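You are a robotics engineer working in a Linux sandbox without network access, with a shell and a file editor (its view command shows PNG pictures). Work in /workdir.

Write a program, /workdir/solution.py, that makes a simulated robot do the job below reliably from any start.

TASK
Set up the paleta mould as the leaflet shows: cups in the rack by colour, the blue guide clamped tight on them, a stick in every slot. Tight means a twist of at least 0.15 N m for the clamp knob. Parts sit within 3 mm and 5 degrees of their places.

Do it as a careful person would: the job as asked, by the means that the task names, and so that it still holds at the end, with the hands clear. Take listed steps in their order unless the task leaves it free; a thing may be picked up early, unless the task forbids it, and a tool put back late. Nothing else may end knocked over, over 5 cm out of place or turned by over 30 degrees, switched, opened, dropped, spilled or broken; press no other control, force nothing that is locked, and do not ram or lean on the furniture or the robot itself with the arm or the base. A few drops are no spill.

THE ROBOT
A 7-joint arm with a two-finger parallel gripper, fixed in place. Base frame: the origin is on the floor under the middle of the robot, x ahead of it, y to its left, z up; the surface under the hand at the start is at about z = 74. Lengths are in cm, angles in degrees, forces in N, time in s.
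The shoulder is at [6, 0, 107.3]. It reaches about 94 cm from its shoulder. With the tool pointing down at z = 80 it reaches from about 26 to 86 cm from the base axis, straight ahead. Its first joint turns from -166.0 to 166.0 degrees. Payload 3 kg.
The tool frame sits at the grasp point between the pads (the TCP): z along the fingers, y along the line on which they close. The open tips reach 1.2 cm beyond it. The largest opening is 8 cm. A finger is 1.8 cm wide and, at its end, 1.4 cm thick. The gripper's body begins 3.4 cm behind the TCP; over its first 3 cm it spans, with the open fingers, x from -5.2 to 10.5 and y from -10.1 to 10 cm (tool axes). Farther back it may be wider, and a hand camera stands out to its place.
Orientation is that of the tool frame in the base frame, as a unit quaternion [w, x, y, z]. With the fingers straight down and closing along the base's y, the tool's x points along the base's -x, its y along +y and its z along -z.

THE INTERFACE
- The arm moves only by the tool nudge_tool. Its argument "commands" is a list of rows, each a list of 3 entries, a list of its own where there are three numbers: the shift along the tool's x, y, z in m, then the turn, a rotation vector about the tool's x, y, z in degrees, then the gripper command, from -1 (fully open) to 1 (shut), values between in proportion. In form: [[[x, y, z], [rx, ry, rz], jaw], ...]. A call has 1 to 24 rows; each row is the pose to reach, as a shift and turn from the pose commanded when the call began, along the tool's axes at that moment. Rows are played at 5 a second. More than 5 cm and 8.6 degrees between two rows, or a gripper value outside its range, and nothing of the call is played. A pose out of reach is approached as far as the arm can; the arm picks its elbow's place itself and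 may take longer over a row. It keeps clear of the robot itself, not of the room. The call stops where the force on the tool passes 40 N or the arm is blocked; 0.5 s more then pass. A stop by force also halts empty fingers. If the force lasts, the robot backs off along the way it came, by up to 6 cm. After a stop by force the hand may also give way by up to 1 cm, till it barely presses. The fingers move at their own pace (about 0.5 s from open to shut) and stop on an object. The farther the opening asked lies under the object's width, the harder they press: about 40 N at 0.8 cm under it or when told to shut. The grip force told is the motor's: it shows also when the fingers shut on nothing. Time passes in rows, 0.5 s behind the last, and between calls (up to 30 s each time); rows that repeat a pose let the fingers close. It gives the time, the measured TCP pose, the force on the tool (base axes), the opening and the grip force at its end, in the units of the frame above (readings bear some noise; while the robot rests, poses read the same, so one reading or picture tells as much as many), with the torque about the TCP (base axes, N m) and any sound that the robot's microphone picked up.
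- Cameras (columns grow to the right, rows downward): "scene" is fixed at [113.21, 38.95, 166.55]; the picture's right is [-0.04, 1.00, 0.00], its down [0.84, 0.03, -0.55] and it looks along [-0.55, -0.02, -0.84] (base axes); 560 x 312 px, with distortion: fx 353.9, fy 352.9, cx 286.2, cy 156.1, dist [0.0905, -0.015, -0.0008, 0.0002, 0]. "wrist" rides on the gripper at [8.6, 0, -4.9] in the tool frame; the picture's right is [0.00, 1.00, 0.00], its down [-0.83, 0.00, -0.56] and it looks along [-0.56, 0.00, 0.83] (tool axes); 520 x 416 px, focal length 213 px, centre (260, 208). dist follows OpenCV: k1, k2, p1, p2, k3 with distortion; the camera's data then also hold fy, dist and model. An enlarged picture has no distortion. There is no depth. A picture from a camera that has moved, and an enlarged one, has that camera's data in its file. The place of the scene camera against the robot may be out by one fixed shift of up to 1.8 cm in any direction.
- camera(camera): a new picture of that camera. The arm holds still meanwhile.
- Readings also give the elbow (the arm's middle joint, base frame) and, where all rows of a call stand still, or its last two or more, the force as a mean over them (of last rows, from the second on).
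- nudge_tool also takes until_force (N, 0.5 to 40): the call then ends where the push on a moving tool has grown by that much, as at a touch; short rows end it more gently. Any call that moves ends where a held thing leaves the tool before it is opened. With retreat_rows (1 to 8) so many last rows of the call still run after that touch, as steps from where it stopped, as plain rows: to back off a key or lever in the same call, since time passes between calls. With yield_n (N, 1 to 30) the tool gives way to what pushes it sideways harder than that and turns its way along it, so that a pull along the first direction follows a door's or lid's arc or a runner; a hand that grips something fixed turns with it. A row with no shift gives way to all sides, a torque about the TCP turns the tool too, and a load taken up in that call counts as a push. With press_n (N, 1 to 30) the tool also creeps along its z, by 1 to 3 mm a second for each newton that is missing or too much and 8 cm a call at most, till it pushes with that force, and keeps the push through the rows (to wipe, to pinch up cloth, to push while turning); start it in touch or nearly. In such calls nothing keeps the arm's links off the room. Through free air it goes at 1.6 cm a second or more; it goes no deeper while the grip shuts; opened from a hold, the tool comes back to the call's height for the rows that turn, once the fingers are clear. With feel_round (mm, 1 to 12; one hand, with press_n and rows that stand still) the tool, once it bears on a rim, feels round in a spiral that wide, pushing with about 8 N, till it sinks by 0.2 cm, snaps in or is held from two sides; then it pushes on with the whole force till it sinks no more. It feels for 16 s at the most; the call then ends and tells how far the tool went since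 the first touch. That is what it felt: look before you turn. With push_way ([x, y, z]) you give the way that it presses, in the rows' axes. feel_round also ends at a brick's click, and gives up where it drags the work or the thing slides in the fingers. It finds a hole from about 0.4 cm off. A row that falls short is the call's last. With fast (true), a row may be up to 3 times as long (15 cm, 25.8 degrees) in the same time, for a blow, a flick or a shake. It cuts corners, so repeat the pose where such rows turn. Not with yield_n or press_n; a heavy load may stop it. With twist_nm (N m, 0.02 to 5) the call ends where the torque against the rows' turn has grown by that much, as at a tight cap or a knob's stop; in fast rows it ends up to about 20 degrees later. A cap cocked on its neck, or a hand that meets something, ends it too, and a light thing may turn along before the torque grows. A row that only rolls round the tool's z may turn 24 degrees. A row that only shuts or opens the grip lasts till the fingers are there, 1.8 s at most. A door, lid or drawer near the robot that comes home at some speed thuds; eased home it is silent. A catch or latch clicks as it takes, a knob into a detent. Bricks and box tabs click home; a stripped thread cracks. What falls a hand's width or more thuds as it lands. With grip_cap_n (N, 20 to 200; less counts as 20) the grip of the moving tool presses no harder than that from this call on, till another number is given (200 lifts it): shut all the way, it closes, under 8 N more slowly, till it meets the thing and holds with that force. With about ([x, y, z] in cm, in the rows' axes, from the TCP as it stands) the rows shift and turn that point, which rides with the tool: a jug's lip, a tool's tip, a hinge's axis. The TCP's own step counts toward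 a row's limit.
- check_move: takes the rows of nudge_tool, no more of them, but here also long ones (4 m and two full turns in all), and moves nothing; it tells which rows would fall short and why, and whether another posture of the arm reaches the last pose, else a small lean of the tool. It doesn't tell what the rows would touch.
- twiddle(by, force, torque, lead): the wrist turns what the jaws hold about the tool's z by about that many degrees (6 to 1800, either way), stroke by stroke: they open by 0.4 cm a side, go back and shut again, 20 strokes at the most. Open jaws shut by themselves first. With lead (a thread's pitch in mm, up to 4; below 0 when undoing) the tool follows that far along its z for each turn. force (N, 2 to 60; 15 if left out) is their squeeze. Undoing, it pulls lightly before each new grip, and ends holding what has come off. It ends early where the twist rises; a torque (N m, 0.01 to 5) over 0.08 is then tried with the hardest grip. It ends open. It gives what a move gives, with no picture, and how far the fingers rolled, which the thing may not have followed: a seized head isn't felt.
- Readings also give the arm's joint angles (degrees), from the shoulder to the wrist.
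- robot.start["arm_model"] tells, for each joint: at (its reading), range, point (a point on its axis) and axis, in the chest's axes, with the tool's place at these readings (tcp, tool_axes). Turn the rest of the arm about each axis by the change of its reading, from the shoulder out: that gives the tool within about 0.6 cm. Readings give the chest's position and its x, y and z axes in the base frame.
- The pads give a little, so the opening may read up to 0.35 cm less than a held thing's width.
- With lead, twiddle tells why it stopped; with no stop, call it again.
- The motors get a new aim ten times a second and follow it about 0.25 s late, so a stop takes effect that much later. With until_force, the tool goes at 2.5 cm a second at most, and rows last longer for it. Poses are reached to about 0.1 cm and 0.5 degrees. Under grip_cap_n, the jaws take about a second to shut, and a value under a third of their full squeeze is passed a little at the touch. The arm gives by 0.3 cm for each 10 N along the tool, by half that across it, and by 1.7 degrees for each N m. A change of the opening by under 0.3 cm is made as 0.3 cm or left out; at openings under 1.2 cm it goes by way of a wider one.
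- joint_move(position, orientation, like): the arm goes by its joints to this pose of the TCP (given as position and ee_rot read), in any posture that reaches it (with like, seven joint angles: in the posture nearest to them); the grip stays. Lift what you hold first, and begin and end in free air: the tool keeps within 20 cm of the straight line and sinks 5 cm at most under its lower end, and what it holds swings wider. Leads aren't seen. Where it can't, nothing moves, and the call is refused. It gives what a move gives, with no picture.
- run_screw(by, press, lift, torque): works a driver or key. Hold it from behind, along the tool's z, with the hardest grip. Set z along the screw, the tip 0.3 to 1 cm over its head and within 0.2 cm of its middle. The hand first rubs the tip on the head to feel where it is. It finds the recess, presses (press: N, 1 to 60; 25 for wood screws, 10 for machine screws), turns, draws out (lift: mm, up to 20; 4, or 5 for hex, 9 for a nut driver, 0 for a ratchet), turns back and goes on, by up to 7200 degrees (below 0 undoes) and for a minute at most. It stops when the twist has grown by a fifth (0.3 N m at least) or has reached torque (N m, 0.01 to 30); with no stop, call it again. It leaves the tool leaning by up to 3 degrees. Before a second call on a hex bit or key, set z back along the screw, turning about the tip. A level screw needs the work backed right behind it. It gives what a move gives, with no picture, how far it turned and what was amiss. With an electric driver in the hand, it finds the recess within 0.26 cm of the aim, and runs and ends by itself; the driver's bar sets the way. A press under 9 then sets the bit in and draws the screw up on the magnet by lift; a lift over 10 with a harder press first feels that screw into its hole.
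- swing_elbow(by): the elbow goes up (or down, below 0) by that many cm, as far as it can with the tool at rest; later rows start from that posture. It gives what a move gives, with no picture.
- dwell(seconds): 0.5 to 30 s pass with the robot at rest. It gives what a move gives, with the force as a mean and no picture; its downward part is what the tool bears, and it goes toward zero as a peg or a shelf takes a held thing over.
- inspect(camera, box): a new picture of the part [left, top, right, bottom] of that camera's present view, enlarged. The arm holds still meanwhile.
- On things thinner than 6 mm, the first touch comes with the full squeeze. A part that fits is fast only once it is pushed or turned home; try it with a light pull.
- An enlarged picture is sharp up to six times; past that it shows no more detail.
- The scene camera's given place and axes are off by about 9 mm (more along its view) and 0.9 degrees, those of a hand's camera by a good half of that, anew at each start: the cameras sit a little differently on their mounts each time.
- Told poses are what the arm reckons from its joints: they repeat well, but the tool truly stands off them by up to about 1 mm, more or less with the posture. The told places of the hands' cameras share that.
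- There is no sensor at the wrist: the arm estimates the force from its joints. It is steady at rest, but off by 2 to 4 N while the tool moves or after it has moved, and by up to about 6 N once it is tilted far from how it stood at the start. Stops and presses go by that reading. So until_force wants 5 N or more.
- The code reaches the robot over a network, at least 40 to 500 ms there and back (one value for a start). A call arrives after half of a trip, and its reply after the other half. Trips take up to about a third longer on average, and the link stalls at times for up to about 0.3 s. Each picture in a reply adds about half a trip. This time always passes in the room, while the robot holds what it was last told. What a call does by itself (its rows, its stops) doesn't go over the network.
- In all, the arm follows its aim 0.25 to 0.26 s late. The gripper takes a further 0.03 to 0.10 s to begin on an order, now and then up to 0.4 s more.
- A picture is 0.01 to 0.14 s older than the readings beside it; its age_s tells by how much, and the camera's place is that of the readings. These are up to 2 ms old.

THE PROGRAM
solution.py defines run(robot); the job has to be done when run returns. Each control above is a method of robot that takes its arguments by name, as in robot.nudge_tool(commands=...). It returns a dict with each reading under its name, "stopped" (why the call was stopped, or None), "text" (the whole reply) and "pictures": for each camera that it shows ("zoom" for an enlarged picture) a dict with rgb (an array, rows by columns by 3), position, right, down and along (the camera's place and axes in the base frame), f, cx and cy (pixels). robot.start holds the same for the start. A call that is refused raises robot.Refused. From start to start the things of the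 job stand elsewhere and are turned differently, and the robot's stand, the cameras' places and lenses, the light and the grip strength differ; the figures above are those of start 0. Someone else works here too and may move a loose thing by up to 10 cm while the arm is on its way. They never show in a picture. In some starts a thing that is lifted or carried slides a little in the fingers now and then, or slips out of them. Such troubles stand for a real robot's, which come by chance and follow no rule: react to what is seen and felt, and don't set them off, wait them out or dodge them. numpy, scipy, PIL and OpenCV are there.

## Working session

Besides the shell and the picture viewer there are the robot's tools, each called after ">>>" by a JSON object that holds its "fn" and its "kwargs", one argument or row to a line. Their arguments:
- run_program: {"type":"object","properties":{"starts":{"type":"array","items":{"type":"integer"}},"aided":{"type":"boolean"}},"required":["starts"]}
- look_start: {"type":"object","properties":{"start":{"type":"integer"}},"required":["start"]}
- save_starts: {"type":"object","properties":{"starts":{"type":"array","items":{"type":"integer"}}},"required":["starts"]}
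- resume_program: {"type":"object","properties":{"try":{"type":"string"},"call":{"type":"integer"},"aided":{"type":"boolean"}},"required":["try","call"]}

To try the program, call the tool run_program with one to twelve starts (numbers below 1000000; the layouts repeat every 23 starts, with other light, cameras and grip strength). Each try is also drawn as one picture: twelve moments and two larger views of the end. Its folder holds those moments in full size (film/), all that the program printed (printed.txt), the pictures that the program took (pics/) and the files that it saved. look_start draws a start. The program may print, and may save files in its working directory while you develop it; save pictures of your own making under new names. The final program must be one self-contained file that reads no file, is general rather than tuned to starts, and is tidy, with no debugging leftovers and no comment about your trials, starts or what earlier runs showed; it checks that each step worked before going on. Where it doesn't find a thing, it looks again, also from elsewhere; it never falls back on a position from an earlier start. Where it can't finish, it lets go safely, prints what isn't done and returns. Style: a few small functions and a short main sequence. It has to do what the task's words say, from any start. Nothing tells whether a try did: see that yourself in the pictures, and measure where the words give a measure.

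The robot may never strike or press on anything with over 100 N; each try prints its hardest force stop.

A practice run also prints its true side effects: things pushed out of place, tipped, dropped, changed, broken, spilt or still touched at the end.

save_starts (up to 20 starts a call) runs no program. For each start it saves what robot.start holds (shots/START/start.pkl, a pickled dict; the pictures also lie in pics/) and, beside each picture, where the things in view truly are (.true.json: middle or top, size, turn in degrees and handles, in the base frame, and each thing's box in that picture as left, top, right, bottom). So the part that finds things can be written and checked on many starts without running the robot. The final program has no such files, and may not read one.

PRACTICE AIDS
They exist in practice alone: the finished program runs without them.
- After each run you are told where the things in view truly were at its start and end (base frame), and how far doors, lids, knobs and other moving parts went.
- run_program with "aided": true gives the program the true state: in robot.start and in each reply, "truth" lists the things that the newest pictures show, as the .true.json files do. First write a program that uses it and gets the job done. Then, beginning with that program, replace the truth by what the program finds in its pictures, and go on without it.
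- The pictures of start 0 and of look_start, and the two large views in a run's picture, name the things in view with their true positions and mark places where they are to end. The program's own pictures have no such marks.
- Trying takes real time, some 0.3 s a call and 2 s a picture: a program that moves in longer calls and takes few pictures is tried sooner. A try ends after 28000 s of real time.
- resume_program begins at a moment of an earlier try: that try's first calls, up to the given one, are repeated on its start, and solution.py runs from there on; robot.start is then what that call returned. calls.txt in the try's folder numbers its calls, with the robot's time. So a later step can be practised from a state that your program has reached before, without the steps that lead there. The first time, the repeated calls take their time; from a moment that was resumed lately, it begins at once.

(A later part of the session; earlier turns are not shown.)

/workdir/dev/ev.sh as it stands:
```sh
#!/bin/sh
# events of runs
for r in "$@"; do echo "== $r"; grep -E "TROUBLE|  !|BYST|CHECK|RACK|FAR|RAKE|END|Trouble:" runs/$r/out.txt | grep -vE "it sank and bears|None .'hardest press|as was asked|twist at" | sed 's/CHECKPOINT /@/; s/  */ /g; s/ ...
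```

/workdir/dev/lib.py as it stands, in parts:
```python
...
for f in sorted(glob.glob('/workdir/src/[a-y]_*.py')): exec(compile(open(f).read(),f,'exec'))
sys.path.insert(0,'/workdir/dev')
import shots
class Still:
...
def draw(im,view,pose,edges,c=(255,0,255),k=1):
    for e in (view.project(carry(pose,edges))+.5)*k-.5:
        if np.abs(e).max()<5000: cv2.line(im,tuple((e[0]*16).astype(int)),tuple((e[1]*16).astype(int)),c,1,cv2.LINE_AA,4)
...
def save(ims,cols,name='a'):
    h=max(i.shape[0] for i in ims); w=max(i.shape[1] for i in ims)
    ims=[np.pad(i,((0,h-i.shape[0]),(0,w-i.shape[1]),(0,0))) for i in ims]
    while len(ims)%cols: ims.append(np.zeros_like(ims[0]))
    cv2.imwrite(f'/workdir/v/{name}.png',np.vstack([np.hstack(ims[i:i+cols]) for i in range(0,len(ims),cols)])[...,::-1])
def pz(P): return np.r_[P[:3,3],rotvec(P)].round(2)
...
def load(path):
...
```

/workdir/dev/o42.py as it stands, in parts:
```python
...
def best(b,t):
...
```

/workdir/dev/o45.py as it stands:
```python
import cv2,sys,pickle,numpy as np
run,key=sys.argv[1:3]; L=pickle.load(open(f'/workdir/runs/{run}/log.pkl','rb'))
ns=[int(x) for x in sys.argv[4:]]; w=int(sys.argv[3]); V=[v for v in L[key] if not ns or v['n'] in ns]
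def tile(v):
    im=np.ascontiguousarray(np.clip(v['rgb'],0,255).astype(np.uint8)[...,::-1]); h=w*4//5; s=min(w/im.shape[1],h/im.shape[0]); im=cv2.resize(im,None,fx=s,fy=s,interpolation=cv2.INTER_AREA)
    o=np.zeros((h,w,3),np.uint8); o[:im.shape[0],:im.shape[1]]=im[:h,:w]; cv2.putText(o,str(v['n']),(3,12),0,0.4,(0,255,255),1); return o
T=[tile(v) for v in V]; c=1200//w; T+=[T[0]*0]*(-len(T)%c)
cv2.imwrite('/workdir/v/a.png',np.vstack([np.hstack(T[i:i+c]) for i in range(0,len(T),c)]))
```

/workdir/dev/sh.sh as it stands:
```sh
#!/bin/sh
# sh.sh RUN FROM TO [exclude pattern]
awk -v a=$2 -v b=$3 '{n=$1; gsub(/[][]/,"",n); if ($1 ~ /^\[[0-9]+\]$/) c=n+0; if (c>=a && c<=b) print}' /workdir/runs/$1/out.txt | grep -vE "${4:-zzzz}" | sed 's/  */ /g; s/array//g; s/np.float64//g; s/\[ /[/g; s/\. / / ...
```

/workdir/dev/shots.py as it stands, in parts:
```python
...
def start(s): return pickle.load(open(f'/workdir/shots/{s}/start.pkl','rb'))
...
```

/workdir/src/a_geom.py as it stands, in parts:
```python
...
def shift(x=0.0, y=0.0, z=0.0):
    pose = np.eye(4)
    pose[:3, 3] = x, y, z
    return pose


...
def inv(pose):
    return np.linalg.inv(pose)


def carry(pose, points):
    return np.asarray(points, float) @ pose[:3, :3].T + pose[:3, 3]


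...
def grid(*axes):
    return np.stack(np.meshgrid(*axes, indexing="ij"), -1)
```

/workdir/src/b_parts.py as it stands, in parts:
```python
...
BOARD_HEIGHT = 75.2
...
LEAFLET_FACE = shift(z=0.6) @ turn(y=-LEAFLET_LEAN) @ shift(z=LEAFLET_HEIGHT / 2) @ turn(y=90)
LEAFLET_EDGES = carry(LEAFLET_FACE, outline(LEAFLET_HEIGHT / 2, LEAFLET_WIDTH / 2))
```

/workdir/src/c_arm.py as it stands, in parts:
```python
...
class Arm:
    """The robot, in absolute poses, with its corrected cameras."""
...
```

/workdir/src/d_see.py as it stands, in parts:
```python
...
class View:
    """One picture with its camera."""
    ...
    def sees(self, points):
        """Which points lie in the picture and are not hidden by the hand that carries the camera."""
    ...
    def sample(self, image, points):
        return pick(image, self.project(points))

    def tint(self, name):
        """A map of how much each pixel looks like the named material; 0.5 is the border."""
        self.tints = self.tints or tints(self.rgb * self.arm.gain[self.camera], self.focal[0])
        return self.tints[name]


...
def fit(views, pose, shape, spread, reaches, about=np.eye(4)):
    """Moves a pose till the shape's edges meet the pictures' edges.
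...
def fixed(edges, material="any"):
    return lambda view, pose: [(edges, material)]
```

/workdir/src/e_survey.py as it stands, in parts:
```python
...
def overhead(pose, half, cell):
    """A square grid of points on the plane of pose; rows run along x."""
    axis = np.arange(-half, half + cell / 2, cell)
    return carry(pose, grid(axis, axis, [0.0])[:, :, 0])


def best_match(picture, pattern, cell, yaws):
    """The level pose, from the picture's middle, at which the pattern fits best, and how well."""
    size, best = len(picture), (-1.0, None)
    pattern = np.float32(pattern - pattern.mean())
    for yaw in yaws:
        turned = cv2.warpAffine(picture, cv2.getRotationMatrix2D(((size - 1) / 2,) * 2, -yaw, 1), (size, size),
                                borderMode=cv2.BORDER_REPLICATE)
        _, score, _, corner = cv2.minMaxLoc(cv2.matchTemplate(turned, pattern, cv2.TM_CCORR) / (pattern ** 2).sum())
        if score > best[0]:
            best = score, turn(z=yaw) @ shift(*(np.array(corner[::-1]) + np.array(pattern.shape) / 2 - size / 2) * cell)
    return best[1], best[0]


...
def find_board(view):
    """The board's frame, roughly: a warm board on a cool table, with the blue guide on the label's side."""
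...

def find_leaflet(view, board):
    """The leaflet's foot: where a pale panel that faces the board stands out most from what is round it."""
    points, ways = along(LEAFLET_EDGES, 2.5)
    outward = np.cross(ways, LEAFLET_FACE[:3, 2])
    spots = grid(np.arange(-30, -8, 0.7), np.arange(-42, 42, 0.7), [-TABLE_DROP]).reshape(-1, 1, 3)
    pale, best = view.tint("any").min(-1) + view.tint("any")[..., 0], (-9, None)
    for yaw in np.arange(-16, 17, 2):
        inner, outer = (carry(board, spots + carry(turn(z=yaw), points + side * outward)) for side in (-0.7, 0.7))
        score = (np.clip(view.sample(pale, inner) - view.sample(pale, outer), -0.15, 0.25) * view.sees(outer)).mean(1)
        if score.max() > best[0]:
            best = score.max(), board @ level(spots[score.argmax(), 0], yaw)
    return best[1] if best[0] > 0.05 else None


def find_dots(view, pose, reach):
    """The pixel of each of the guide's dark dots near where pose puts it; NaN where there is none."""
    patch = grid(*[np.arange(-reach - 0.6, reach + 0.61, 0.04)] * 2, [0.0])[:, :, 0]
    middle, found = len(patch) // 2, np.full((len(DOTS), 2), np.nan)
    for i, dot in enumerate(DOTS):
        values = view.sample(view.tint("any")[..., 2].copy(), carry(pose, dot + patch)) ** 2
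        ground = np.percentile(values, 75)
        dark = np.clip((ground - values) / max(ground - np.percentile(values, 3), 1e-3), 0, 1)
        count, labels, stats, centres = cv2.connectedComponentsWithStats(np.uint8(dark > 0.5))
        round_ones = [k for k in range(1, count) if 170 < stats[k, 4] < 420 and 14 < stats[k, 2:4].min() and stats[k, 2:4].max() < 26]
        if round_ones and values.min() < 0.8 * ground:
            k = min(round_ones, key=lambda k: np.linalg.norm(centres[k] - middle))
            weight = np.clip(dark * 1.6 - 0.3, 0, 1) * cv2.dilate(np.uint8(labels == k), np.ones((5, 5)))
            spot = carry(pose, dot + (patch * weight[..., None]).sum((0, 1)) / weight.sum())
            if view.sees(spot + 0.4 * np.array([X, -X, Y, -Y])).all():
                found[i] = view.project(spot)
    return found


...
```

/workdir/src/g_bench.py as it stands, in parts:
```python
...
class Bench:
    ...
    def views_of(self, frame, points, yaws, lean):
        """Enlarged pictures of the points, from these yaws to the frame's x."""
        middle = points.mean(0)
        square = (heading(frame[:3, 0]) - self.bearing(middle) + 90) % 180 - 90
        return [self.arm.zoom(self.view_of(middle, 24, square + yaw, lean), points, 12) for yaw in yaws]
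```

View /workdir/runs/041_start20/film.png

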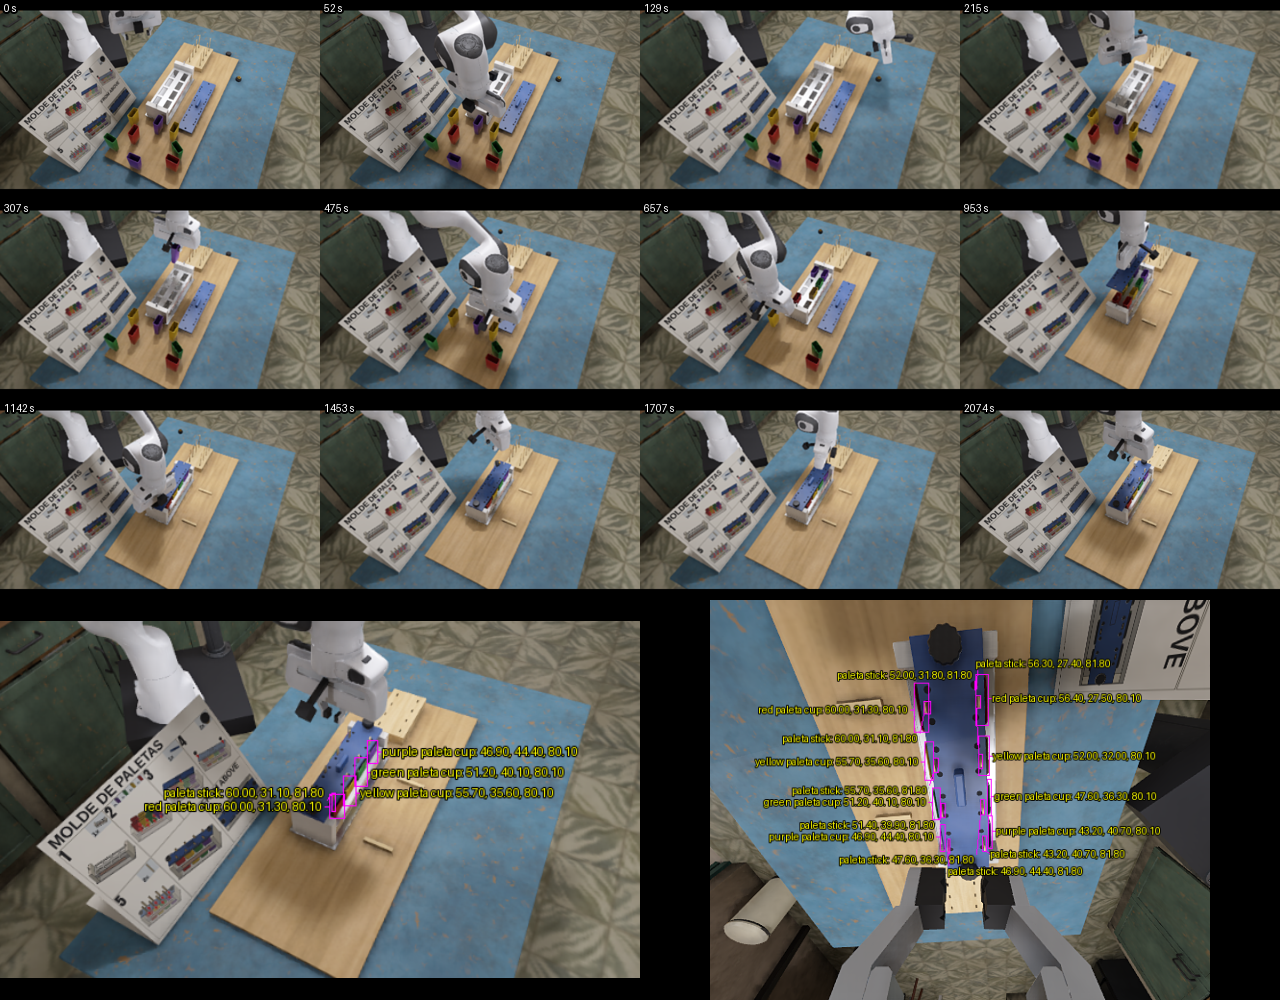

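```bash
cd /workdir && cat > /tmp/o.py <<'EOF'
import sys; sys.path.insert(0,'/workdir/dev')
from lib import *
T=[]
for n in range(23):
    st=shots.start(n); arm=Arm(Still(n)); v=View(arm,'scene',st['pictures']['scene'])
    b=find_board(v); l=find_leaflet(v,b)
    l=fit([v],l,fixed(LEAFLET_EDGES),(2,2,0,0,0,4),(2.5,1.5,0.8,0.4))[0]
    P=carry(l@LEAFLET_FACE,grid(np.linspace(-15,15,143),np.linspace(-21,21,200),[0.0])[:,:,0])
    im=np.clip(v.sample(np.float32(v.rgb),P)*1.2,0,255).astype(np.uint8).copy(); cv2.putText(im,str(n),(170,14),0,0.5,(255,0,0),1); T.append(im)
save(T,6)
EOF
python3 /tmp/o.py
```

```text
(no output)
```

View /workdir/v/a.png

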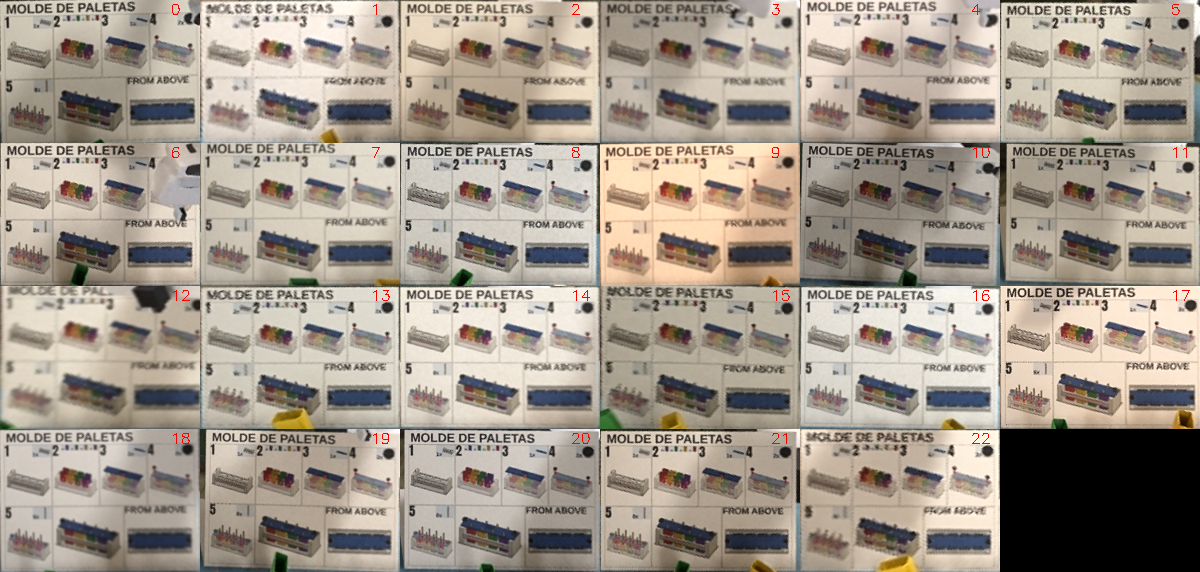

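>>> {"fn": "run_program", "kwargs": {
  "starts": [52,56,57,61,62,63,65,68],
  "aided": true
}}

```text
start 52: the program ran to its end; ended at 1682 s after 951 calls; force stops 0; side effects: none; picture: runs/042_start52/film.png
truly, at the start (base frame, cm): red paleta cup middle [60.5, -23.5, 79.6], turned 90.0 degrees; paleta stick middle [62.3, 27.5, 80.9], turned 90.0 degrees; red paleta cup middle [73.4, -27.3, 79.6], turned 35.0 degrees; paleta stick middle [56.3, 27.5, 80.9], turned 90.0 degrees; yellow paleta cup middle [55.2, -15.5, 79.6], turned -4.0 degrees; paleta stick middle [62.3, 31.7, 80.9], turned 90.0 degrees; yellow paleta cup middle [69.8, -16.3, 79.6], turned -8.0 degrees; paleta stick middle [56.3, 31.7, 80.9], turned 90.0 degrees; green paleta cup middle [68.0, -23.5, 79.6], turned 90.0 degrees; paleta stick middle [62.3, 35.9, 80.9], turned 90.0 degrees; green paleta cup middle [48.6, -31.8, 79.6], turned -25.0 degrees; paleta stick middle [56.3, 35.9, 80.9], turned 90.0 degrees; purple paleta cup middle [60.5, -15.5, 79.6], turned 90.0 degrees; paleta stick middle [62.3, 40.1, 80.9], turned 90.0 degrees; purple paleta cup middle [64.9, -35.9, 79.6], turned -88.0 degrees; paleta stick middle [56.3, 40.1, 80.9], turned 90.0 degrees
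truly, at the end (base frame, cm): red paleta cup middle [54.1, -5.1, 80.1], turned 90.0 degrees; paleta stick middle [54.3, 7.4, 81.8], turned 90.0 degrees; red paleta cup middle [59.3, -5.2, 80.1], turned 90.0 degrees; paleta stick middle [59.4, 0.9, 81.8], turned 90.0 degrees; yellow paleta cup middle [54.2, 1.0, 80.1], turned 90.0 degrees; paleta stick middle [59.5, 13.4, 81.8], turned 90.0 degrees; yellow paleta cup middle [59.4, 1.0, 80.1], turned 89.0 degrees; paleta stick middle [59.5, 7.3, 81.8], turned 89.0 degrees; green paleta cup middle [59.5, 7.3, 80.1], turned 90.0 degrees; paleta stick middle [54.2, 1.0, 81.8], turned 90.0 degrees; green paleta cup middle [54.3, 7.3, 80.1], turned 90.0 degrees; paleta stick middle [54.3, 13.4, 81.8], turned 90.0 degrees; purple paleta cup middle [59.5, 13.5, 80.1], turned 90.0 degrees; paleta stick middle [59.4, -5.1, 81.8], turned 90.0 degrees; purple paleta cup middle [54.3, 13.4, 80.1], turned 90.0 degrees; paleta stick middle [54.2, -5.1, 81.8], turned 90.0 degrees

start 56: the program ran to its end; ended at 116 s after 89 calls; force stops 0; side effects: none; picture: runs/042_start56/film.png
truly, at the start (base frame, cm): red paleta cup middle [33.5, 60.5, 79.6], turned -180.0 degrees; paleta stick middle [-17.5, 62.3, 80.9], turned 180.0 degrees; red paleta cup middle [43.0, 76.4, 79.6], turned -179.0 degrees; paleta stick middle [-17.5, 56.3, 80.9], turned 180.0 degrees; yellow paleta cup middle [27.7, 55.0, 79.6], turned 98.0 degrees; paleta stick middle [-21.7, 62.3, 80.9], turned 180.0 degrees; yellow paleta cup middle [28.2, 67.9, 79.6], turned 77.0 degrees; paleta stick middle [-21.7, 56.3, 80.9], turned 180.0 degrees; green paleta cup middle [34.5, 78.2, 79.6], turned 177.0 degrees; paleta stick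 middle [-25.9, 62.3, 80.9], turned 180.0 degrees; green paleta cup middle [36.7, 50.5, 79.6], turned -121.0 degrees; paleta stick middle [-25.9, 56.3, 80.9], turned 180.0 degrees; purple paleta cup middle [25.5, 60.5, 79.6], turned -180.0 degrees; paleta stick middle [-30.1, 62.3, 80.9], turned 180.0 degrees; purple paleta cup middle [44.2, 58.7, 79.6], turned 97.0 degrees; paleta stick middle [-30.1, 56.3, 80.9], turned 180.0 degrees
truly, at the end (base frame, cm): red paleta cup middle [33.5, 60.5, 79.6], turned -180.0 degrees; paleta stick middle [-17.5, 62.3, 80.9], turned 180.0 degrees; red paleta cup middle [43.0, 76.4, 79.6], turned -179.0 degrees; paleta stick middle [-17.5, 56.3, 80.9], turned 180.0 degrees; yellow paleta cup middle [27.7, 55.0, 79.6], turned 98.0 degrees; paleta stick middle [-21.7, 62.3, 80.9], turned 180.0 degrees; yellow paleta cup middle [28.2, 67.9, 79.6], turned 77.0 degrees; paleta stick middle [-21.7, 56.3, 80.9], turned 180.0 degrees; green paleta cup middle [34.5, 78.2, 79.6], turned 177.0 degrees; paleta stick middle [-25.9, 62.3, 80.9], turned 180.0 degrees; green paleta cup middle [36.7, 50.5, 79.6], turned -121.0 degrees; paleta stick middle [-25.9, 56.3, 80.9], turned 180.0 degrees; purple paleta cup middle [25.5, 60.5, 79.6], turned -180.0 degrees; paleta stick middle [-30.1, 62.3, 80.9], turned 180.0 degrees; purple paleta cup middle [44.2, 58.7, 79.6], turned 97.0 degrees; paleta stick middle [-30.1, 56.3, 80.9], turned 180.0 degrees
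EXC Refused('it found no way there; nothing moved')

start 57: the program ran to its end; ended at 1481 s after 719 calls; force stops 0; side effects: none; picture: runs/042_start57/film.png
truly, at the start (base frame, cm): red paleta cup middle [63.0, 21.3, 79.6], turned -101.0 degrees; paleta stick middle [31.7, 63.5, 80.9], turned 135.0 degrees; red paleta cup middle [80.5, 34.9, 79.6], turned 165.0 degrees; paleta stick middle [27.5, 59.3, 80.9], turned 135.0 degrees; yellow paleta cup middle [56.1, 25.5, 79.6], turned 139.0 degrees; paleta stick middle [28.8, 66.5, 80.9], turned 135.0 degrees; yellow paleta cup middle [72.2, 38.4, 79.6], turned 89.0 degrees; paleta stick middle [24.5, 62.3, 80.9], turned 135.0 degrees; green paleta cup middle [71.8, 31.5, 79.6], turned 135.0 degrees; paleta stick middle [25.8, 69.5, 80.9], turned 135.0 degrees; green paleta cup middle [66.8, 15.2, 79.6], turned 135.0 degrees; paleta stick middle [21.5, 65.2, 80.9], turned 135.0 degrees; purple paleta cup middle [60.8, 31.8, 79.6], turned 135.0 degrees; paleta stick middle [22.8, 72.4, 80.9], turned 135.0 degrees; purple paleta cup middle [72.1, 20.5, 79.6], turned 135.0 degrees; paleta stick middle [18.6, 68.2, 80.9], turned 135.0 degrees
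truly, at the end (base frame, cm): red paleta cup middle [49.2, 34.7, 80.1], turned -45.0 degrees; paleta stick middle [36.3, 47.8, 81.8], turned 134.0 degrees; red paleta cup middle [52.9, 38.3, 80.1], turned 135.0 degrees; paleta stick middle [44.9, 38.9, 81.8], turned 134.0 degrees; yellow paleta cup middle [48.6, 42.7, 80.1], turned 135.0 degrees; paleta stick middle [40.0, 51.5, 81.8], turned 134.0 degrees; yellow paleta cup middle [45.0, 39.0, 80.1], turned 135.0 degrees; paleta stick middle [48.7, 42.7, 81.8], turned 134.0 degrees; green paleta cup middle [44.3, 47.1, 80.1], turned 135.0 degrees; paleta stick middle [40.6, 43.4, 81.8], turned 134.0 degrees; green paleta cup middle [40.5, 43.5, 80.1], turned 135.0 degrees; paleta stick middle [44.4, 47.1, 81.8], turned 134.0 degrees; purple paleta cup middle [39.8, 51.5, 80.1], turned 135.0 degrees; paleta stick middle [49.3, 34.6, 81.8], turned 135.0 degrees; purple paleta cup middle [36.2, 47.9, 80.1], turned 135.0 degrees; paleta stick middle [53.0, 38.2, 81.8], turned 134.0 degrees

start 61: the program ran to its end; ended at 5 s after 4 calls; force stops 0; side effects: none; picture: runs/042_start61/film.png
truly, at the start (base frame, cm): red paleta cup middle [35.0, 62.0, 79.6], turned -58.0 degrees; paleta stick middle [-17.5, 62.3, 80.9], turned -180.0 degrees; red paleta cup middle [41.7, 76.3, 79.6], turned 178.0 degrees; paleta stick middle [-17.5, 56.3, 80.9], turned -180.0 degrees; yellow paleta cup middle [28.5, 49.7, 79.6], turned 136.0 degrees; paleta stick middle [-21.7, 62.3, 80.9], turned -180.0 degrees; yellow paleta cup middle [28.8, 75.3, 79.6], turned 52.0 degrees; paleta stick middle [-21.7, 56.3, 80.9], turned -180.0 degrees; green paleta cup middle [35.7, 71.9, 79.6], turned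 -94.0 degrees; paleta stick middle [-25.9, 62.3, 80.9], turned -180.0 degrees; green paleta cup middle [43.8, 49.8, 79.6], turned -133.0 degrees; paleta stick middle [-25.9, 56.3, 80.9], turned -180.0 degrees; purple paleta cup middle [25.5, 60.5, 79.6], turned -180.0 degrees; paleta stick middle [-30.1, 62.3, 80.9], turned -180.0 degrees; purple paleta cup middle [42.7, 65.3, 79.6], turned 29.0 degrees; paleta stick middle [-30.1, 56.3, 80.9], turned -180.0 degrees
truly, at the end (base frame, cm): red paleta cup middle [35.0, 62.0, 79.6], turned -58.0 degrees; paleta stick middle [-17.5, 62.3, 80.9], turned -180.0 degrees; red paleta cup middle [41.7, 76.3, 79.6], turned 178.0 degrees; paleta stick middle [-17.5, 56.3, 80.9], turned -180.0 degrees; yellow paleta cup middle [28.5, 49.7, 79.6], turned 136.0 degrees; paleta stick middle [-21.7, 62.3, 80.9], turned -180.0 degrees; yellow paleta cup middle [28.8, 75.3, 79.6], turned 52.0 degrees; paleta stick middle [-21.7, 56.3, 80.9], turned -180.0 degrees; green paleta cup middle [35.7, 71.9, 79.6], turned -94.0 degrees; paleta stick middle [-25.9, 62.3, 80.9], turned -180.0 degrees; green paleta cup middle [43.8, 49.8, 79.6], turned -133.0 degrees; paleta stick middle [-25.9, 56.3, 80.9], turned -180.0 degrees; purple paleta cup middle [25.5, 60.5, 79.6], turned -180.0 degrees; paleta stick middle [-30.1, 62.3, 80.9], turned -180.0 degrees; purple paleta cup middle [42.7, 65.3, 79.6], turned 29.0 degrees; paleta stick middle [-30.1, 56.3, 80.9], turned -180.0 degrees
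EXC Trouble('the board and the leaflet were not found')

start 62: the program ran to its end; ended at 1600 s after 816 calls; force stops 0; side effects: none; picture: runs/042_start62/film.png
truly, at the start (base frame, cm): red paleta cup middle [66.3, 20.1, 79.6], turned -71.0 degrees; paleta stick middle [35.2, 60.0, 80.9], turned 135.0 degrees; red paleta cup middle [87.8, 27.6, 79.6], turned -83.0 degrees; paleta stick middle [31.0, 55.8, 80.9], turned 135.0 degrees; yellow paleta cup middle [57.8, 21.2, 79.6], turned 65.0 degrees; paleta stick middle [32.3, 63.0, 80.9], turned 135.0 degrees; yellow paleta cup middle [72.3, 36.4, 79.6], turned -80.0 degrees; paleta stick middle [28.0, 58.7, 80.9], turned 135.0 degrees; green paleta cup middle [79.5, 33.8, 79.6], turned 50.0 degrees; paleta stick middle [29.3, 65.9, 80.9], turned 135.0 degrees; green paleta cup middle [77.4, 5.4, 76.4], turned -41.0 degrees; paleta stick middle [25.1, 61.7, 80.9], turned 135.0 degrees; purple paleta cup middle [64.3, 28.3, 79.6], turned 135.0 degrees; paleta stick middle [26.3, 68.9, 80.9], turned 135.0 degrees; purple paleta cup middle [73.4, 20.4, 79.6], turned 146.0 degrees; paleta stick middle [22.1, 64.7, 80.9], turned 135.0 degrees
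truly, at the end (base frame, cm): red paleta cup middle [52.8, 31.2, 80.1], turned -45.0 degrees; paleta stick middle [47.9, 43.6, 81.8], turned 135.0 degrees; red paleta cup middle [56.5, 34.9, 80.1], turned -45.0 degrees; paleta stick middle [56.6, 34.6, 81.8], turned 135.0 degrees; yellow paleta cup middle [52.1, 39.3, 80.1], turned 135.0 degrees; paleta stick middle [44.2, 39.8, 81.8], turned 134.0 degrees; yellow paleta cup middle [48.5, 35.6, 80.1], turned -45.0 degrees; paleta stick middle [52.2, 39.1, 81.8], turned 135.0 degrees; green paleta cup middle [47.8, 43.5, 80.1], turned 135.0 degrees; paleta stick middle [52.8, 31.1, 81.8], turned 134.0 degrees; green paleta cup middle [44.1, 39.9, 80.1], turned 134.0 degrees; paleta stick middle [48.5, 35.5, 81.8], turned 135.0 degrees; purple paleta cup middle [43.4, 48.1, 80.1], turned 135.0 degrees; paleta stick middle [43.5, 48.0, 81.8], turned 135.0 degrees; purple paleta cup middle [39.7, 44.4, 80.1], turned -45.0 degrees; paleta stick middle [39.9, 44.3, 81.8], turned 135.0 degrees

start 63: the program ran to its end; ended at 454 s after 303 calls; force stops 0; side effects: pm cup4 is still touched; picture: runs/042_start63/film.png
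truly, at the start (base frame, cm): red paleta cup middle [39.1, 56.1, 79.6], turned -32.0 degrees; paleta stick middle [-12.5, 62.3, 80.9], turned -180.0 degrees; red paleta cup middle [47.4, 67.2, 79.6], turned -79.0 degrees; paleta stick middle [-12.5, 56.3, 80.9], turned -180.0 degrees; yellow paleta cup middle [30.0, 51.1, 79.6], turned 63.0 degrees; paleta stick middle [-16.7, 62.3, 80.9], turned -180.0 degrees; yellow paleta cup middle [34.0, 71.4, 79.6], turned 58.0 degrees; paleta stick middle [-16.7, 56.3, 80.9], turned -180.0 degrees; green paleta cup middle [43.8, 74.8, 79.6], turned -39.0 degrees; paleta stick middle [-20.9, 62.3, 80.9], turned -180.0 degrees; green paleta cup middle [52.7, 52.0, 78.4], turned -95.0 degrees; paleta stick middle [-20.9, 56.3, 80.9], turned -180.0 degrees; purple paleta cup middle [30.5, 60.5, 79.6], turned -180.0 degrees; paleta stick middle [-25.1, 62.3, 80.9], turned -180.0 degrees; purple paleta cup middle [46.5, 60.5, 79.6], turned -180.0 degrees; paleta stick middle [-25.1, 56.3, 80.9], turned -180.0 degrees
truly, at the end (base frame, cm): red paleta cup middle [20.2, 59.6, 80.1], turned 0.0 degrees; paleta stick middle [-12.5, 62.3, 80.9], turned -180.0 degrees; red paleta cup middle [20.2, 54.4, 80.1], turned 0.0 degrees; paleta stick middle [-12.5, 56.3, 80.9], turned -180.0 degrees; yellow paleta cup middle [14.0, 54.4, 80.1], turned -180.0 degrees; paleta stick middle [-16.7, 62.3, 80.9], turned -180.0 degrees; yellow paleta cup middle [14.0, 59.7, 80.1], turned -180.0 degrees; paleta stick middle [-16.7, 56.3, 80.9], turned -180.0 degrees; green paleta cup middle [-36.7, 39.1, 93.5], turned 47.0 degrees; paleta stick middle [-20.9, 62.3, 80.9], turned -180.0 degrees; green paleta cup middle [7.8, 54.5, 80.1],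 turned 0.0 degrees; paleta stick middle [-20.9, 56.3, 80.9], turned -180.0 degrees; purple paleta cup middle [1.6, 59.6, 80.1], turned -180.0 degrees; paleta stick middle [-25.1, 62.3, 80.9], turned -180.0 degrees; purple paleta cup middle [1.6, 54.5, 80.1], turned -180.0 degrees; paleta stick middle [-25.1, 56.3, 80.9], turned -180.0 degrees
EXC Refused('it found no way there; nothing moved')

start 65: the program ran to its end; ended at 1360 s after 703 calls; force stops 0; side effects: none; picture: runs/042_start65/film.png
truly, at the start (base frame, cm): red paleta cup middle [54.6, -36.8, 79.6], turned -18.0 degrees; paleta stick middle [62.3, 12.5, 80.9], turned 90.0 degrees; red paleta cup middle [69.8, -44.1, 79.6], turned 174.0 degrees; paleta stick middle [56.3, 12.5, 80.9], turned 90.0 degrees; yellow paleta cup middle [53.0, -30.5, 79.6], turned 90.0 degrees; paleta stick middle [62.3, 16.7, 80.9], turned 90.0 degrees; yellow paleta cup middle [68.0, -30.5, 79.6], turned 90.0 degrees; paleta stick middle [56.3, 16.7, 80.9], turned 90.0 degrees; green paleta cup middle [72.7, -32.5, 79.6], turned 72.0 degrees; paleta stick middle [62.3, 20.9, 80.9], turned 90.0 degrees; green paleta cup middle [48.7, -45.7, 79.6], turned 160.0 degrees; paleta stick middle [56.3, 20.9, 80.9], turned 90.0 degrees; purple paleta cup middle [60.5, -30.5, 79.6], turned 90.0 degrees; paleta stick middle [62.3, 25.1, 80.9], turned 90.0 degrees; purple paleta cup middle [59.2, -50.5, 79.6], turned 159.0 degrees; paleta stick middle [56.3, 25.1, 80.9], turned 90.0 degrees
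truly, at the end (base frame, cm): red paleta cup middle [54.5, -20.3, 80.1], turned 90.0 degrees; paleta stick middle [59.7, -1.7, 81.8], turned 91.0 degrees; red paleta cup middle [59.7, -20.2, 80.1], turned -89.0 degrees; paleta stick middle [59.7, -14.2, 81.8], turned 90.0 degrees; yellow paleta cup middle [59.7, -14.0, 80.1], turned 90.0 degrees; paleta stick middle [54.5, -7.9, 81.8], turned 90.0 degrees; yellow paleta cup middle [54.4, -14.0, 80.1], turned 90.0 degrees; paleta stick middle [59.7, -7.9, 81.8], turned 90.0 degrees; green paleta cup middle [59.7, -7.9, 80.1], turned 90.0 degrees; paleta stick middle [59.7, -20.4, 81.8], turned 90.0 degrees; green paleta cup middle [54.4, -7.8, 80.1], turned -90.0 degrees; paleta stick middle [54.5, -14.2, 81.8], turned 90.0 degrees; purple paleta cup middle [54.4, -1.7, 80.1], turned 90.0 degrees; paleta stick middle [54.6, -20.4, 81.8], turned 90.0 degrees; purple paleta cup middle [59.6, -1.6, 80.1], turned -90.0 degrees; paleta stick middle [54.5, -1.8, 81.8], turned 90.0 degrees

start 68: the program ran to its end; ended at 1640 s after 932 calls; force stops 0; side effects: none; picture: runs/042_start68/film.png
truly, at the start (base frame, cm): red paleta cup middle [56.8, -38.4, 79.6], turned 91.0 degrees; paleta stick middle [62.3, 12.5, 80.9], turned 90.0 degrees; red paleta cup middle [72.3, -57.1, 76.4], turned -92.0 degrees; paleta stick middle [56.3, 12.5, 80.9], turned 90.0 degrees; yellow paleta cup middle [47.2, -33.2, 79.6], turned 106.0 degrees; paleta stick middle [62.3, 16.7, 80.9], turned 90.0 degrees; yellow paleta cup middle [70.7, -31.2, 79.6], turned -78.0 degrees; paleta stick middle [56.3, 16.7, 80.9], turned 90.0 degrees; green paleta cup middle [73.6, -39.9, 79.6], turned 162.0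 degrees; paleta stick middle [62.3, 20.9, 80.9], turned 90.0 degrees; green paleta cup middle [49.8, -60.2, 75.1], turned 177.0 degrees; paleta stick middle [56.3, 20.9, 80.9], turned 90.0 degrees; purple paleta cup middle [62.6, -33.6, 79.6], turned 150.0 degrees; paleta stick middle [62.3, 25.1, 80.9], turned 90.0 degrees; purple paleta cup middle [64.1, -49.1, 79.6], turned 175.0 degrees; paleta stick middle [56.3, 25.1, 80.9], turned 90.0 degrees
truly, at the end (base frame, cm): red paleta cup middle [54.2, -20.4, 80.1], turned 90.0 degrees; paleta stick middle [54.2, -1.8, 81.8], turned 91.0 degrees; red paleta cup middle [59.5, -20.3, 80.1], turned 90.0 degrees; paleta stick middle [54.3, -14.2, 81.8], turned 90.0 degrees; yellow paleta cup middle [59.4, -14.1, 80.1], turned -90.0 degrees; paleta stick middle [54.2, -8.0, 81.8], turned 90.0 degrees; yellow paleta cup middle [54.3, -14.2, 80.1], turned 90.0 degrees; paleta stick middle [59.5, -14.1, 81.8], turned 91.0 degrees; green paleta cup middle [59.4, -8.0, 80.1], turned -90.0 degrees; paleta stick middle [59.4, -1.7, 81.8], turned 90.0 degrees; green paleta cup middle [54.2, -8.0, 80.1], turned 90.0 degrees; paleta stick middle [59.5, -8.0, 81.8], turned 91.0 degrees; purple paleta cup middle [59.4, -1.7, 80.1], turned -90.0 degrees; paleta stick middle [59.6, -20.3, 81.8], turned 90.0 degrees; purple paleta cup middle [54.2, -1.7, 80.1], turned -90.0 degrees; paleta stick middle [54.3, -20.4, 81.8], turned 90.0 degrees
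```

```bash
cd /workdir; W=100 dev/ev.sh 042_start52 042_start57 042_start62 042_start65 042_start68 042_start63; for r in 56 63; do echo "-- $r"; tail -16 runs/042_start$r/out.txt | tr -s ' ' | cut -c1-170; tail -3 runs/042_start$r/calls.txt | cut -c1-330; python3 -c "
import pickle;L=pickle.load(open('runs/042_start$r/log.pkl','rb'))
for j in L['joints'][-3:]: print(j)"; done; ls runs/042_start61/pics
```

```text
== 042_start52
 [35] @survey [59] @gather
[69] ! nudge_tool t=133.0 stopped in row 5: the held thing left the tool [64.94, -35.8, 86.5] [-33.8
[69] TROUBLE the purple cup is not in the hand [ 7.89 -39.89 11.3 129.76 -124.59 -0. ] 0.93 [517] @cups [542] @guide [670] @knobs [925] @sticks
[951] END cpu 116.03 MB 375
== 042_start57
 [92] @survey
[119] FAR knob [ 23.22 21.5 -1.17 0. 0. -39.2 ] 2.72 2.72 None [155] @gather [364] @cups [388] @guide [494] @knobs [708] @sticks
[719] END cpu 92.07 MB 395
== 042_start62
 [36] @survey [59] @gather [426] @cups [454] @guide [565] @knobs [805] @sticks
[816] END cpu 94.13 MB 374
== 042_start65
 [31] @survey [54] @gather [306] @cups [331] @guide [436] @knobs [672] @sticks
[703] END cpu 88.15 MB 375
== 042_start68
 [36] @survey
[74] FAR red cup [ 15.36 -41.45 1.38 91.8 -0.85 -0.82] inf 2.86 None [74] @gather
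[271] ! nudge_tool t=410.2 stopped in row 5: the held thing left the tool [72.46, -52.76, 82.0] [-30
[271] TROUBLE the red cup is not in the hand [ 15.51 -41.61 6.8 98.75 -102.44 40.67] 0.0 [468] @cups [492] @guide
[577] ! nudge_tool t=1011.6 stopped in row 5: the held thing left the tool [67.82, 18.62, 80.61] [15
[577] TROUBLE the knob is not in the hand [ 10.95 29.72 5.41 -170.55 39.49 21.87] 0.0 [646] @knobs [915] @sticks
[932] END cpu 109.18 MB 374
== 042_start63
 [37] @survey [60] @gather
[302] TROUBLE it found no way there; nothing moved [-17.92 47.85 21.56 -62.56 143.38 13.37] 5.08 [303] @fail
-- 56
 File "solution.py", line 1159, in travel
 arm.pose_elbow(elbow)
 ~~~~~~~~~~~~~~^^^^^^^
 File "solution.py", line 335, in pose_elbow
 self.note(self.robot.joint_move(position=pose[:3, 3].tolist(), orientation=[w, x, y, z], like=like.tolist()))
 ~~~~~~~~~~~~~~~~~~~~~^^^^^^^^^^^^^^^^^^^^^^^^^^^^^^^^^^^^^^^^^^^^^^^^^^^^^^^^^^^^^^^^^^^^^^^^^^^^^
 File "solution.py", line 2155, in g
 r = f(**kw)
 ~~~~~~~~~~~~^^
Refused: it found no way there; nothing moved

[89] CHECKPOINT fail
61 109.6 s camera
62 109.7 s inspect
63 112.2 s nudge_tool
(57, 'nudge_tool', 102.7, [-13.97, 73.37, 90.06], [105.8, 57.6, 3.4, 53.0, -12.7, 77.3, -49.6], [-2.92, 29.8, 117.29], 7.99)
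(60, 'nudge_tool', 109.5, [-30.56, 67.84, 90.04], [115.6, 61.2, 0.7, 46.5, 9.0, 79.3, 51.2], [-7.8, 28.49, 115.3], 7.99)
(63, 'nudge_tool', 112.2, [-27.2, 63.11, 92.86], [109.6, 37.2, 10.2, 86.7, -7.4, 55.6, 4.2], [-4.01, 23.59, 127.58], 7.99)
-- 63
 File "solution.py", line 1159, in travel
 arm.pose_elbow(elbow)
 ~~~~~~~~~~~~~~^^^^^^^
 File "solution.py", line 335, in pose_elbow
 self.note(self.robot.joint_move(position=pose[:3, 3].tolist(), orientation=[w, x, y, z], like=like.tolist()))
 ~~~~~~~~~~~~~~~~~~~~~^^^^^^^^^^^^^^^^^^^^^^^^^^^^^^^^^^^^^^^^^^^^^^^^^^^^^^^^^^^^^^^^^^^^^^^^^^^^^
 File "solution.py", line 2155, in g
 r = f(**kw)
 ~~~~~~~~~~~~^^
Refused: it found no way there; nothing moved

[303] CHECKPOINT fail
299 446.0 s nudge_tool
300 452.1 s nudge_tool
301 453.5 s nudge_tool
(299, 'nudge_tool', 446.0, [43.78, 74.94, 96.82], [63.6, 49.9, 0.5, 65.5, -8.9, 41.6, 18.2], [18.99, 26.38, 121.4], 5.08)
(300, 'nudge_tool', 452.1, [-35.62, 42.14, 96.65], [72.8, 18.0, 59.3, 131.2, -43.8, 19.3, 32.3], [3.3, 15.3, 136.1], 5.08)
(301, 'nudge_tool', 453.5, [-36.86, 39.18, 96.76], [63.4, 24.2, 71.5, 132.1, -56.9, 23.4, 41.1], [5.9, 17.19, 135.1], 5.08)
000_scene.json
000_scene.png
000_wrist.json
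000_wrist.png
002_scene.json
002_scene.png
004_scene.json
004_scene.png
```

```bash
cd /workdir && python3 - <<'EOF'
import cv2,glob,numpy as np
f=['runs/042_start61/pics/002_scene.png','runs/042_start61/pics/004_scene.png',sorted(glob.glob('runs/042_start56/film/*'))[-1],sorted(glob.glob('runs/042_start63/film/*'))[-1]]
T=[cv2.resize(cv2.imread(x),(600,340)) for x in f]
cv2.imwrite('v/a.png',np.vstack([np.hstack(T[:2]),np.hstack(T[2:])]))
EOF
W=120 dev/sh.sh 042_start56 0 66 "lower|links|sight|close" | tail -12; grep -n "POLE\|pole\|mast" src/*.py | head
```

```text
[35] seek purple 32 0.9 [1.76 -38.31 -0.08 0 0 -80.01]
[35] seek red 32 0.91 [3.55 -27.48 -0.02 0 0 -3.34]
[35] seek yellow 32 0.92 [-1.86 -21.67 -0.04 0 0 -79.34]
[35] seek green 32 0.93 [-6.43 -30.75 -0.06 0 0 57.31]
[35] seek purple 32 0.89 [3.54 -19.47 -0.05 0 0 -0.07]
[35] seek knob 32 0.81 [16.6 20.79 -0.05 0 0 -86.67]
[35] seek knob 32 0.76 [11.64 36.13 -0.04 -0 -0 -91.73]
[35] CHECKPOINT survey
[59] seek knob 7 0.91 [16.58 20.76 -0.06 -0 -0 -91.54]
[64] TROUBLE it found no way there; nothing moved [6.1 33.17 17.66 -42.7 173.69 0.51] 7.99
[65] TROUBLE it found no way there; nothing moved [6.1 33.17 17.66 -42.7 173.69 0.51] 7.99
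[66] TROUBLE it found no way there; nothing moved [6.1 33.17 17.66 -42.7 173.69 0.51] 7.99
```

View /workdir/v/a.png

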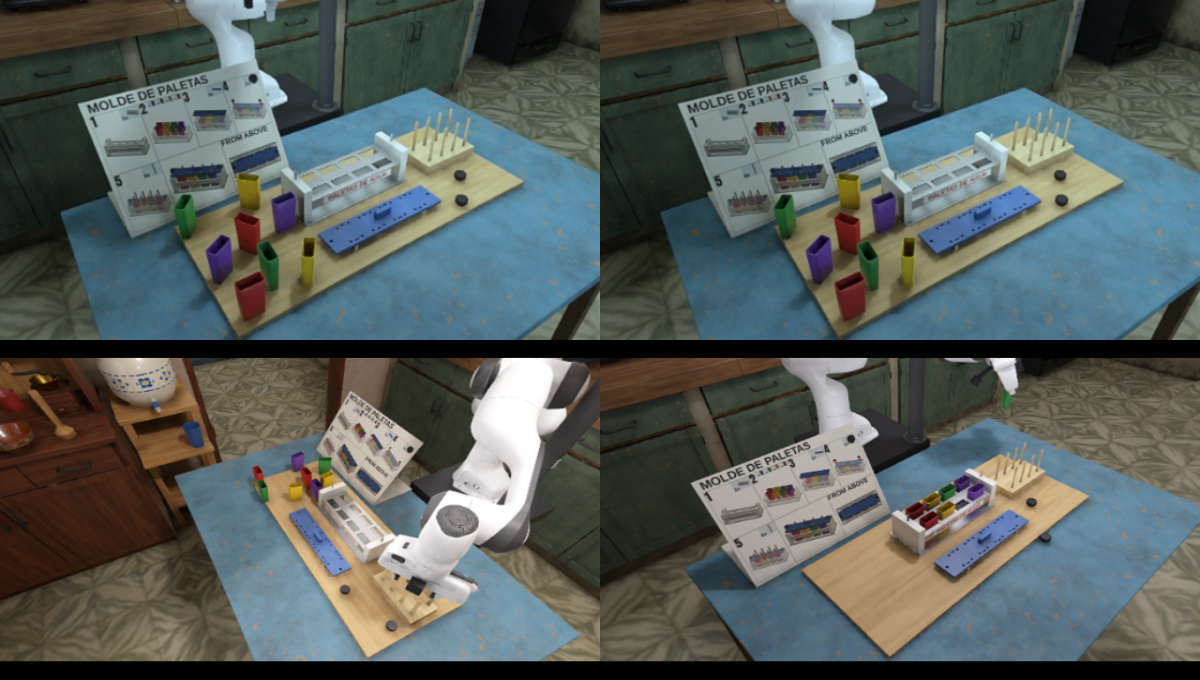

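```bash
cd /workdir && cat > /tmp/o.py <<'EOF'
import sys; sys.path.insert(0,'/workdir/dev')
from lib import *
def pic(f):
    p=json.load(open(f+'.json')); p=p.get('camera',p) if isinstance(p.get('camera'),dict) else p
    p['rgb']=cv2.imread(f+'.png')[...,::-1].copy(); return p
arm=Arm(Still(15)); v=View(arm,'scene',pic('runs/042_start61/pics/002_scene'))
x, y = np.moveaxis(grid(np.arange(-24, 24.1), np.arange(-48, 48.1)), -1, 0)
pattern = np.where((np.abs(x) < 16.4) & (np.abs(y) < 39.9), np.where(np.abs(y) < 16, 0.5, 1.0), 0.0)
points = overhead(shift(z=BOARD_HEIGHT), 130, 1.0)
warm = np.where(v.sees(points), np.clip(v.sample(v.tint("warm"), points), -0.1, 0.25), np.float32(0.03))
pose, score = best_match(warm, pattern, 1.0, np.arange(0, 180, 3)); print(pz(pose),score)
b=find_board(v); print(None if b is None else pz(b), arm.gain)
src=open('src/e_survey.py').read(); i=src.index('def find_leaflet'); exec(src[i:src.index('def find_dots')].replace('return best[1] if best[0] > 0.05 else None','return best'))
if b is not None: s,l=find_leaflet(v,b); print(s,pz(inv(b)@l))
S=[]
for n in range(43):
    arm=Arm(Still(n)); w=View(arm,'scene',shots.start(n)['pictures']['scene']); b=find_board(w); s,l=find_leaflet(w,b); S.append(round(float(s),3))
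print(S)
T=[]
for n in (15,1,10,0):
    arm=Arm(Still(n)); w=View(arm,'scene',shots.start(n)['pictures']['scene']); im=w.rgb.copy()
    for px,py in [(-20,10),(-20,20),(-10,20),(-10,10)]:
        draw(im,w,np.eye(4),np.array([[(px,py,74),(px,py,130)]]),{(-20,10):(255,0,0),(-20,20):(0,255,0),(-10,20):(0,0,255),(-10,10):(255,255,0)}[px,py])
    T.append(im)
save(T,2)
EOF
python3 /tmp/o.py
```

```text
[ 28. -93.   0.   0.   0.  90.] 0.18245694041252136
None {'wrist': array([1., 1., 1.]), 'scene': array([2.47, 2.52, 2.59])}
[0.207, 0.23, 0.219, 0.219, 0.203, 0.217, 0.187, 0.207, 0.226, 0.208, 0.215, 0.212, 0.131, 0.231, 0.226, 0.189, 0.228, 0.203, 0.215, 0.206, 0.211, 0.203, 0.2, 0.215, 0.198, 0.192, 0.24, 0.217, 0.194, 0.207, 0.207, 0.187, 0.176, 0.212, 0.226, 0.199, 0.205, 0.217, 0.205, 0.219, 0.22, 0.222, 0.205]
```

View /workdir/v/a.png

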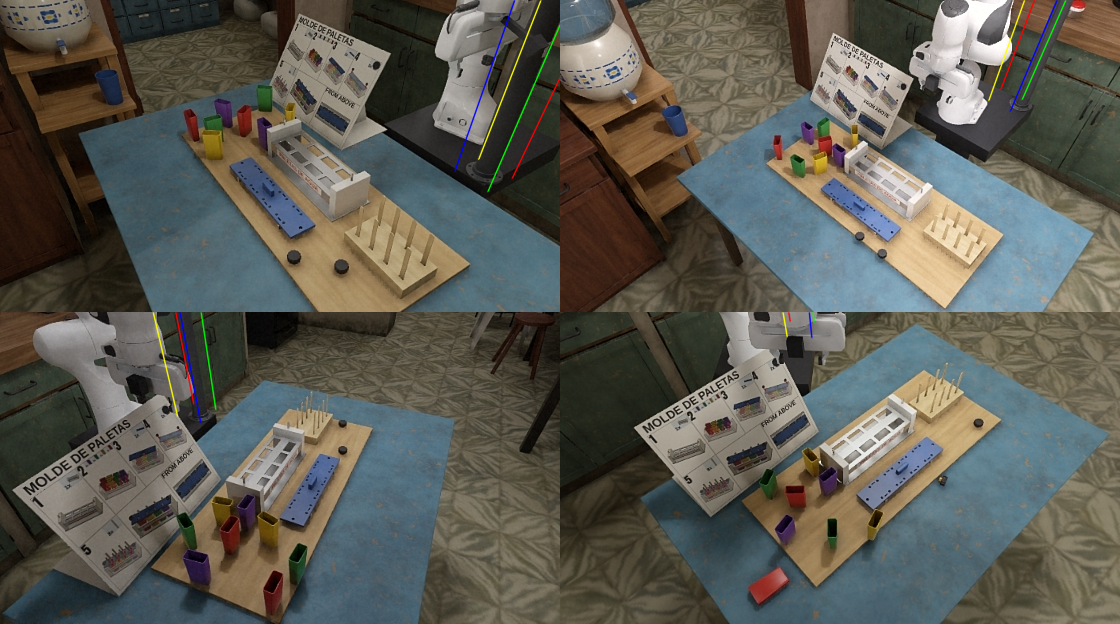

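```bash
cd /workdir && head -3 runs/042_start57/out.txt | tr -s ' ' | cut -c1-250; python3 - <<'EOF'
import pickle
L=pickle.load(open('runs/042_start57/log.pkl','rb')); print([v['n'] for v in L['dotted']],[v['n'] for v in L['wide']],[v['n'] for v in L.get('racks',[])])
EOF
python3 dev/o45.py 042_start57 dotted 300
```

```text
[92] board [44.68 43.1 75.2 0. 0. 44.97] rack [-0.02 0.08 0. 0. 0. 0.07] 0.67 skew [-0.45 0.32 -0.72 -0.33 -0.53 -0.22] leaflet [-15.45 -30.44 -1.2 0. 0. 1.43] holder [ 2.44 29.75 0. 0. 0. -0.06]
[92] guide [13.99 0.01 1.88 0. 0. 0.01]
[92] seek red 32 0.93 [ 19.57 -31.19 -0.03 0. 0. 33.7 ]
[32, 32, 32, 32, 32, 61, 61, 61, 61, 61, 90, 90, 90, 90, 90] [32, 32, 32, 32, 32, 32, 32, 32, 32, 61, 61, 61, 61, 61, 61, 61, 61, 61, 90, 90, 90, 90, 90, 90, 90, 90, 90] []
```

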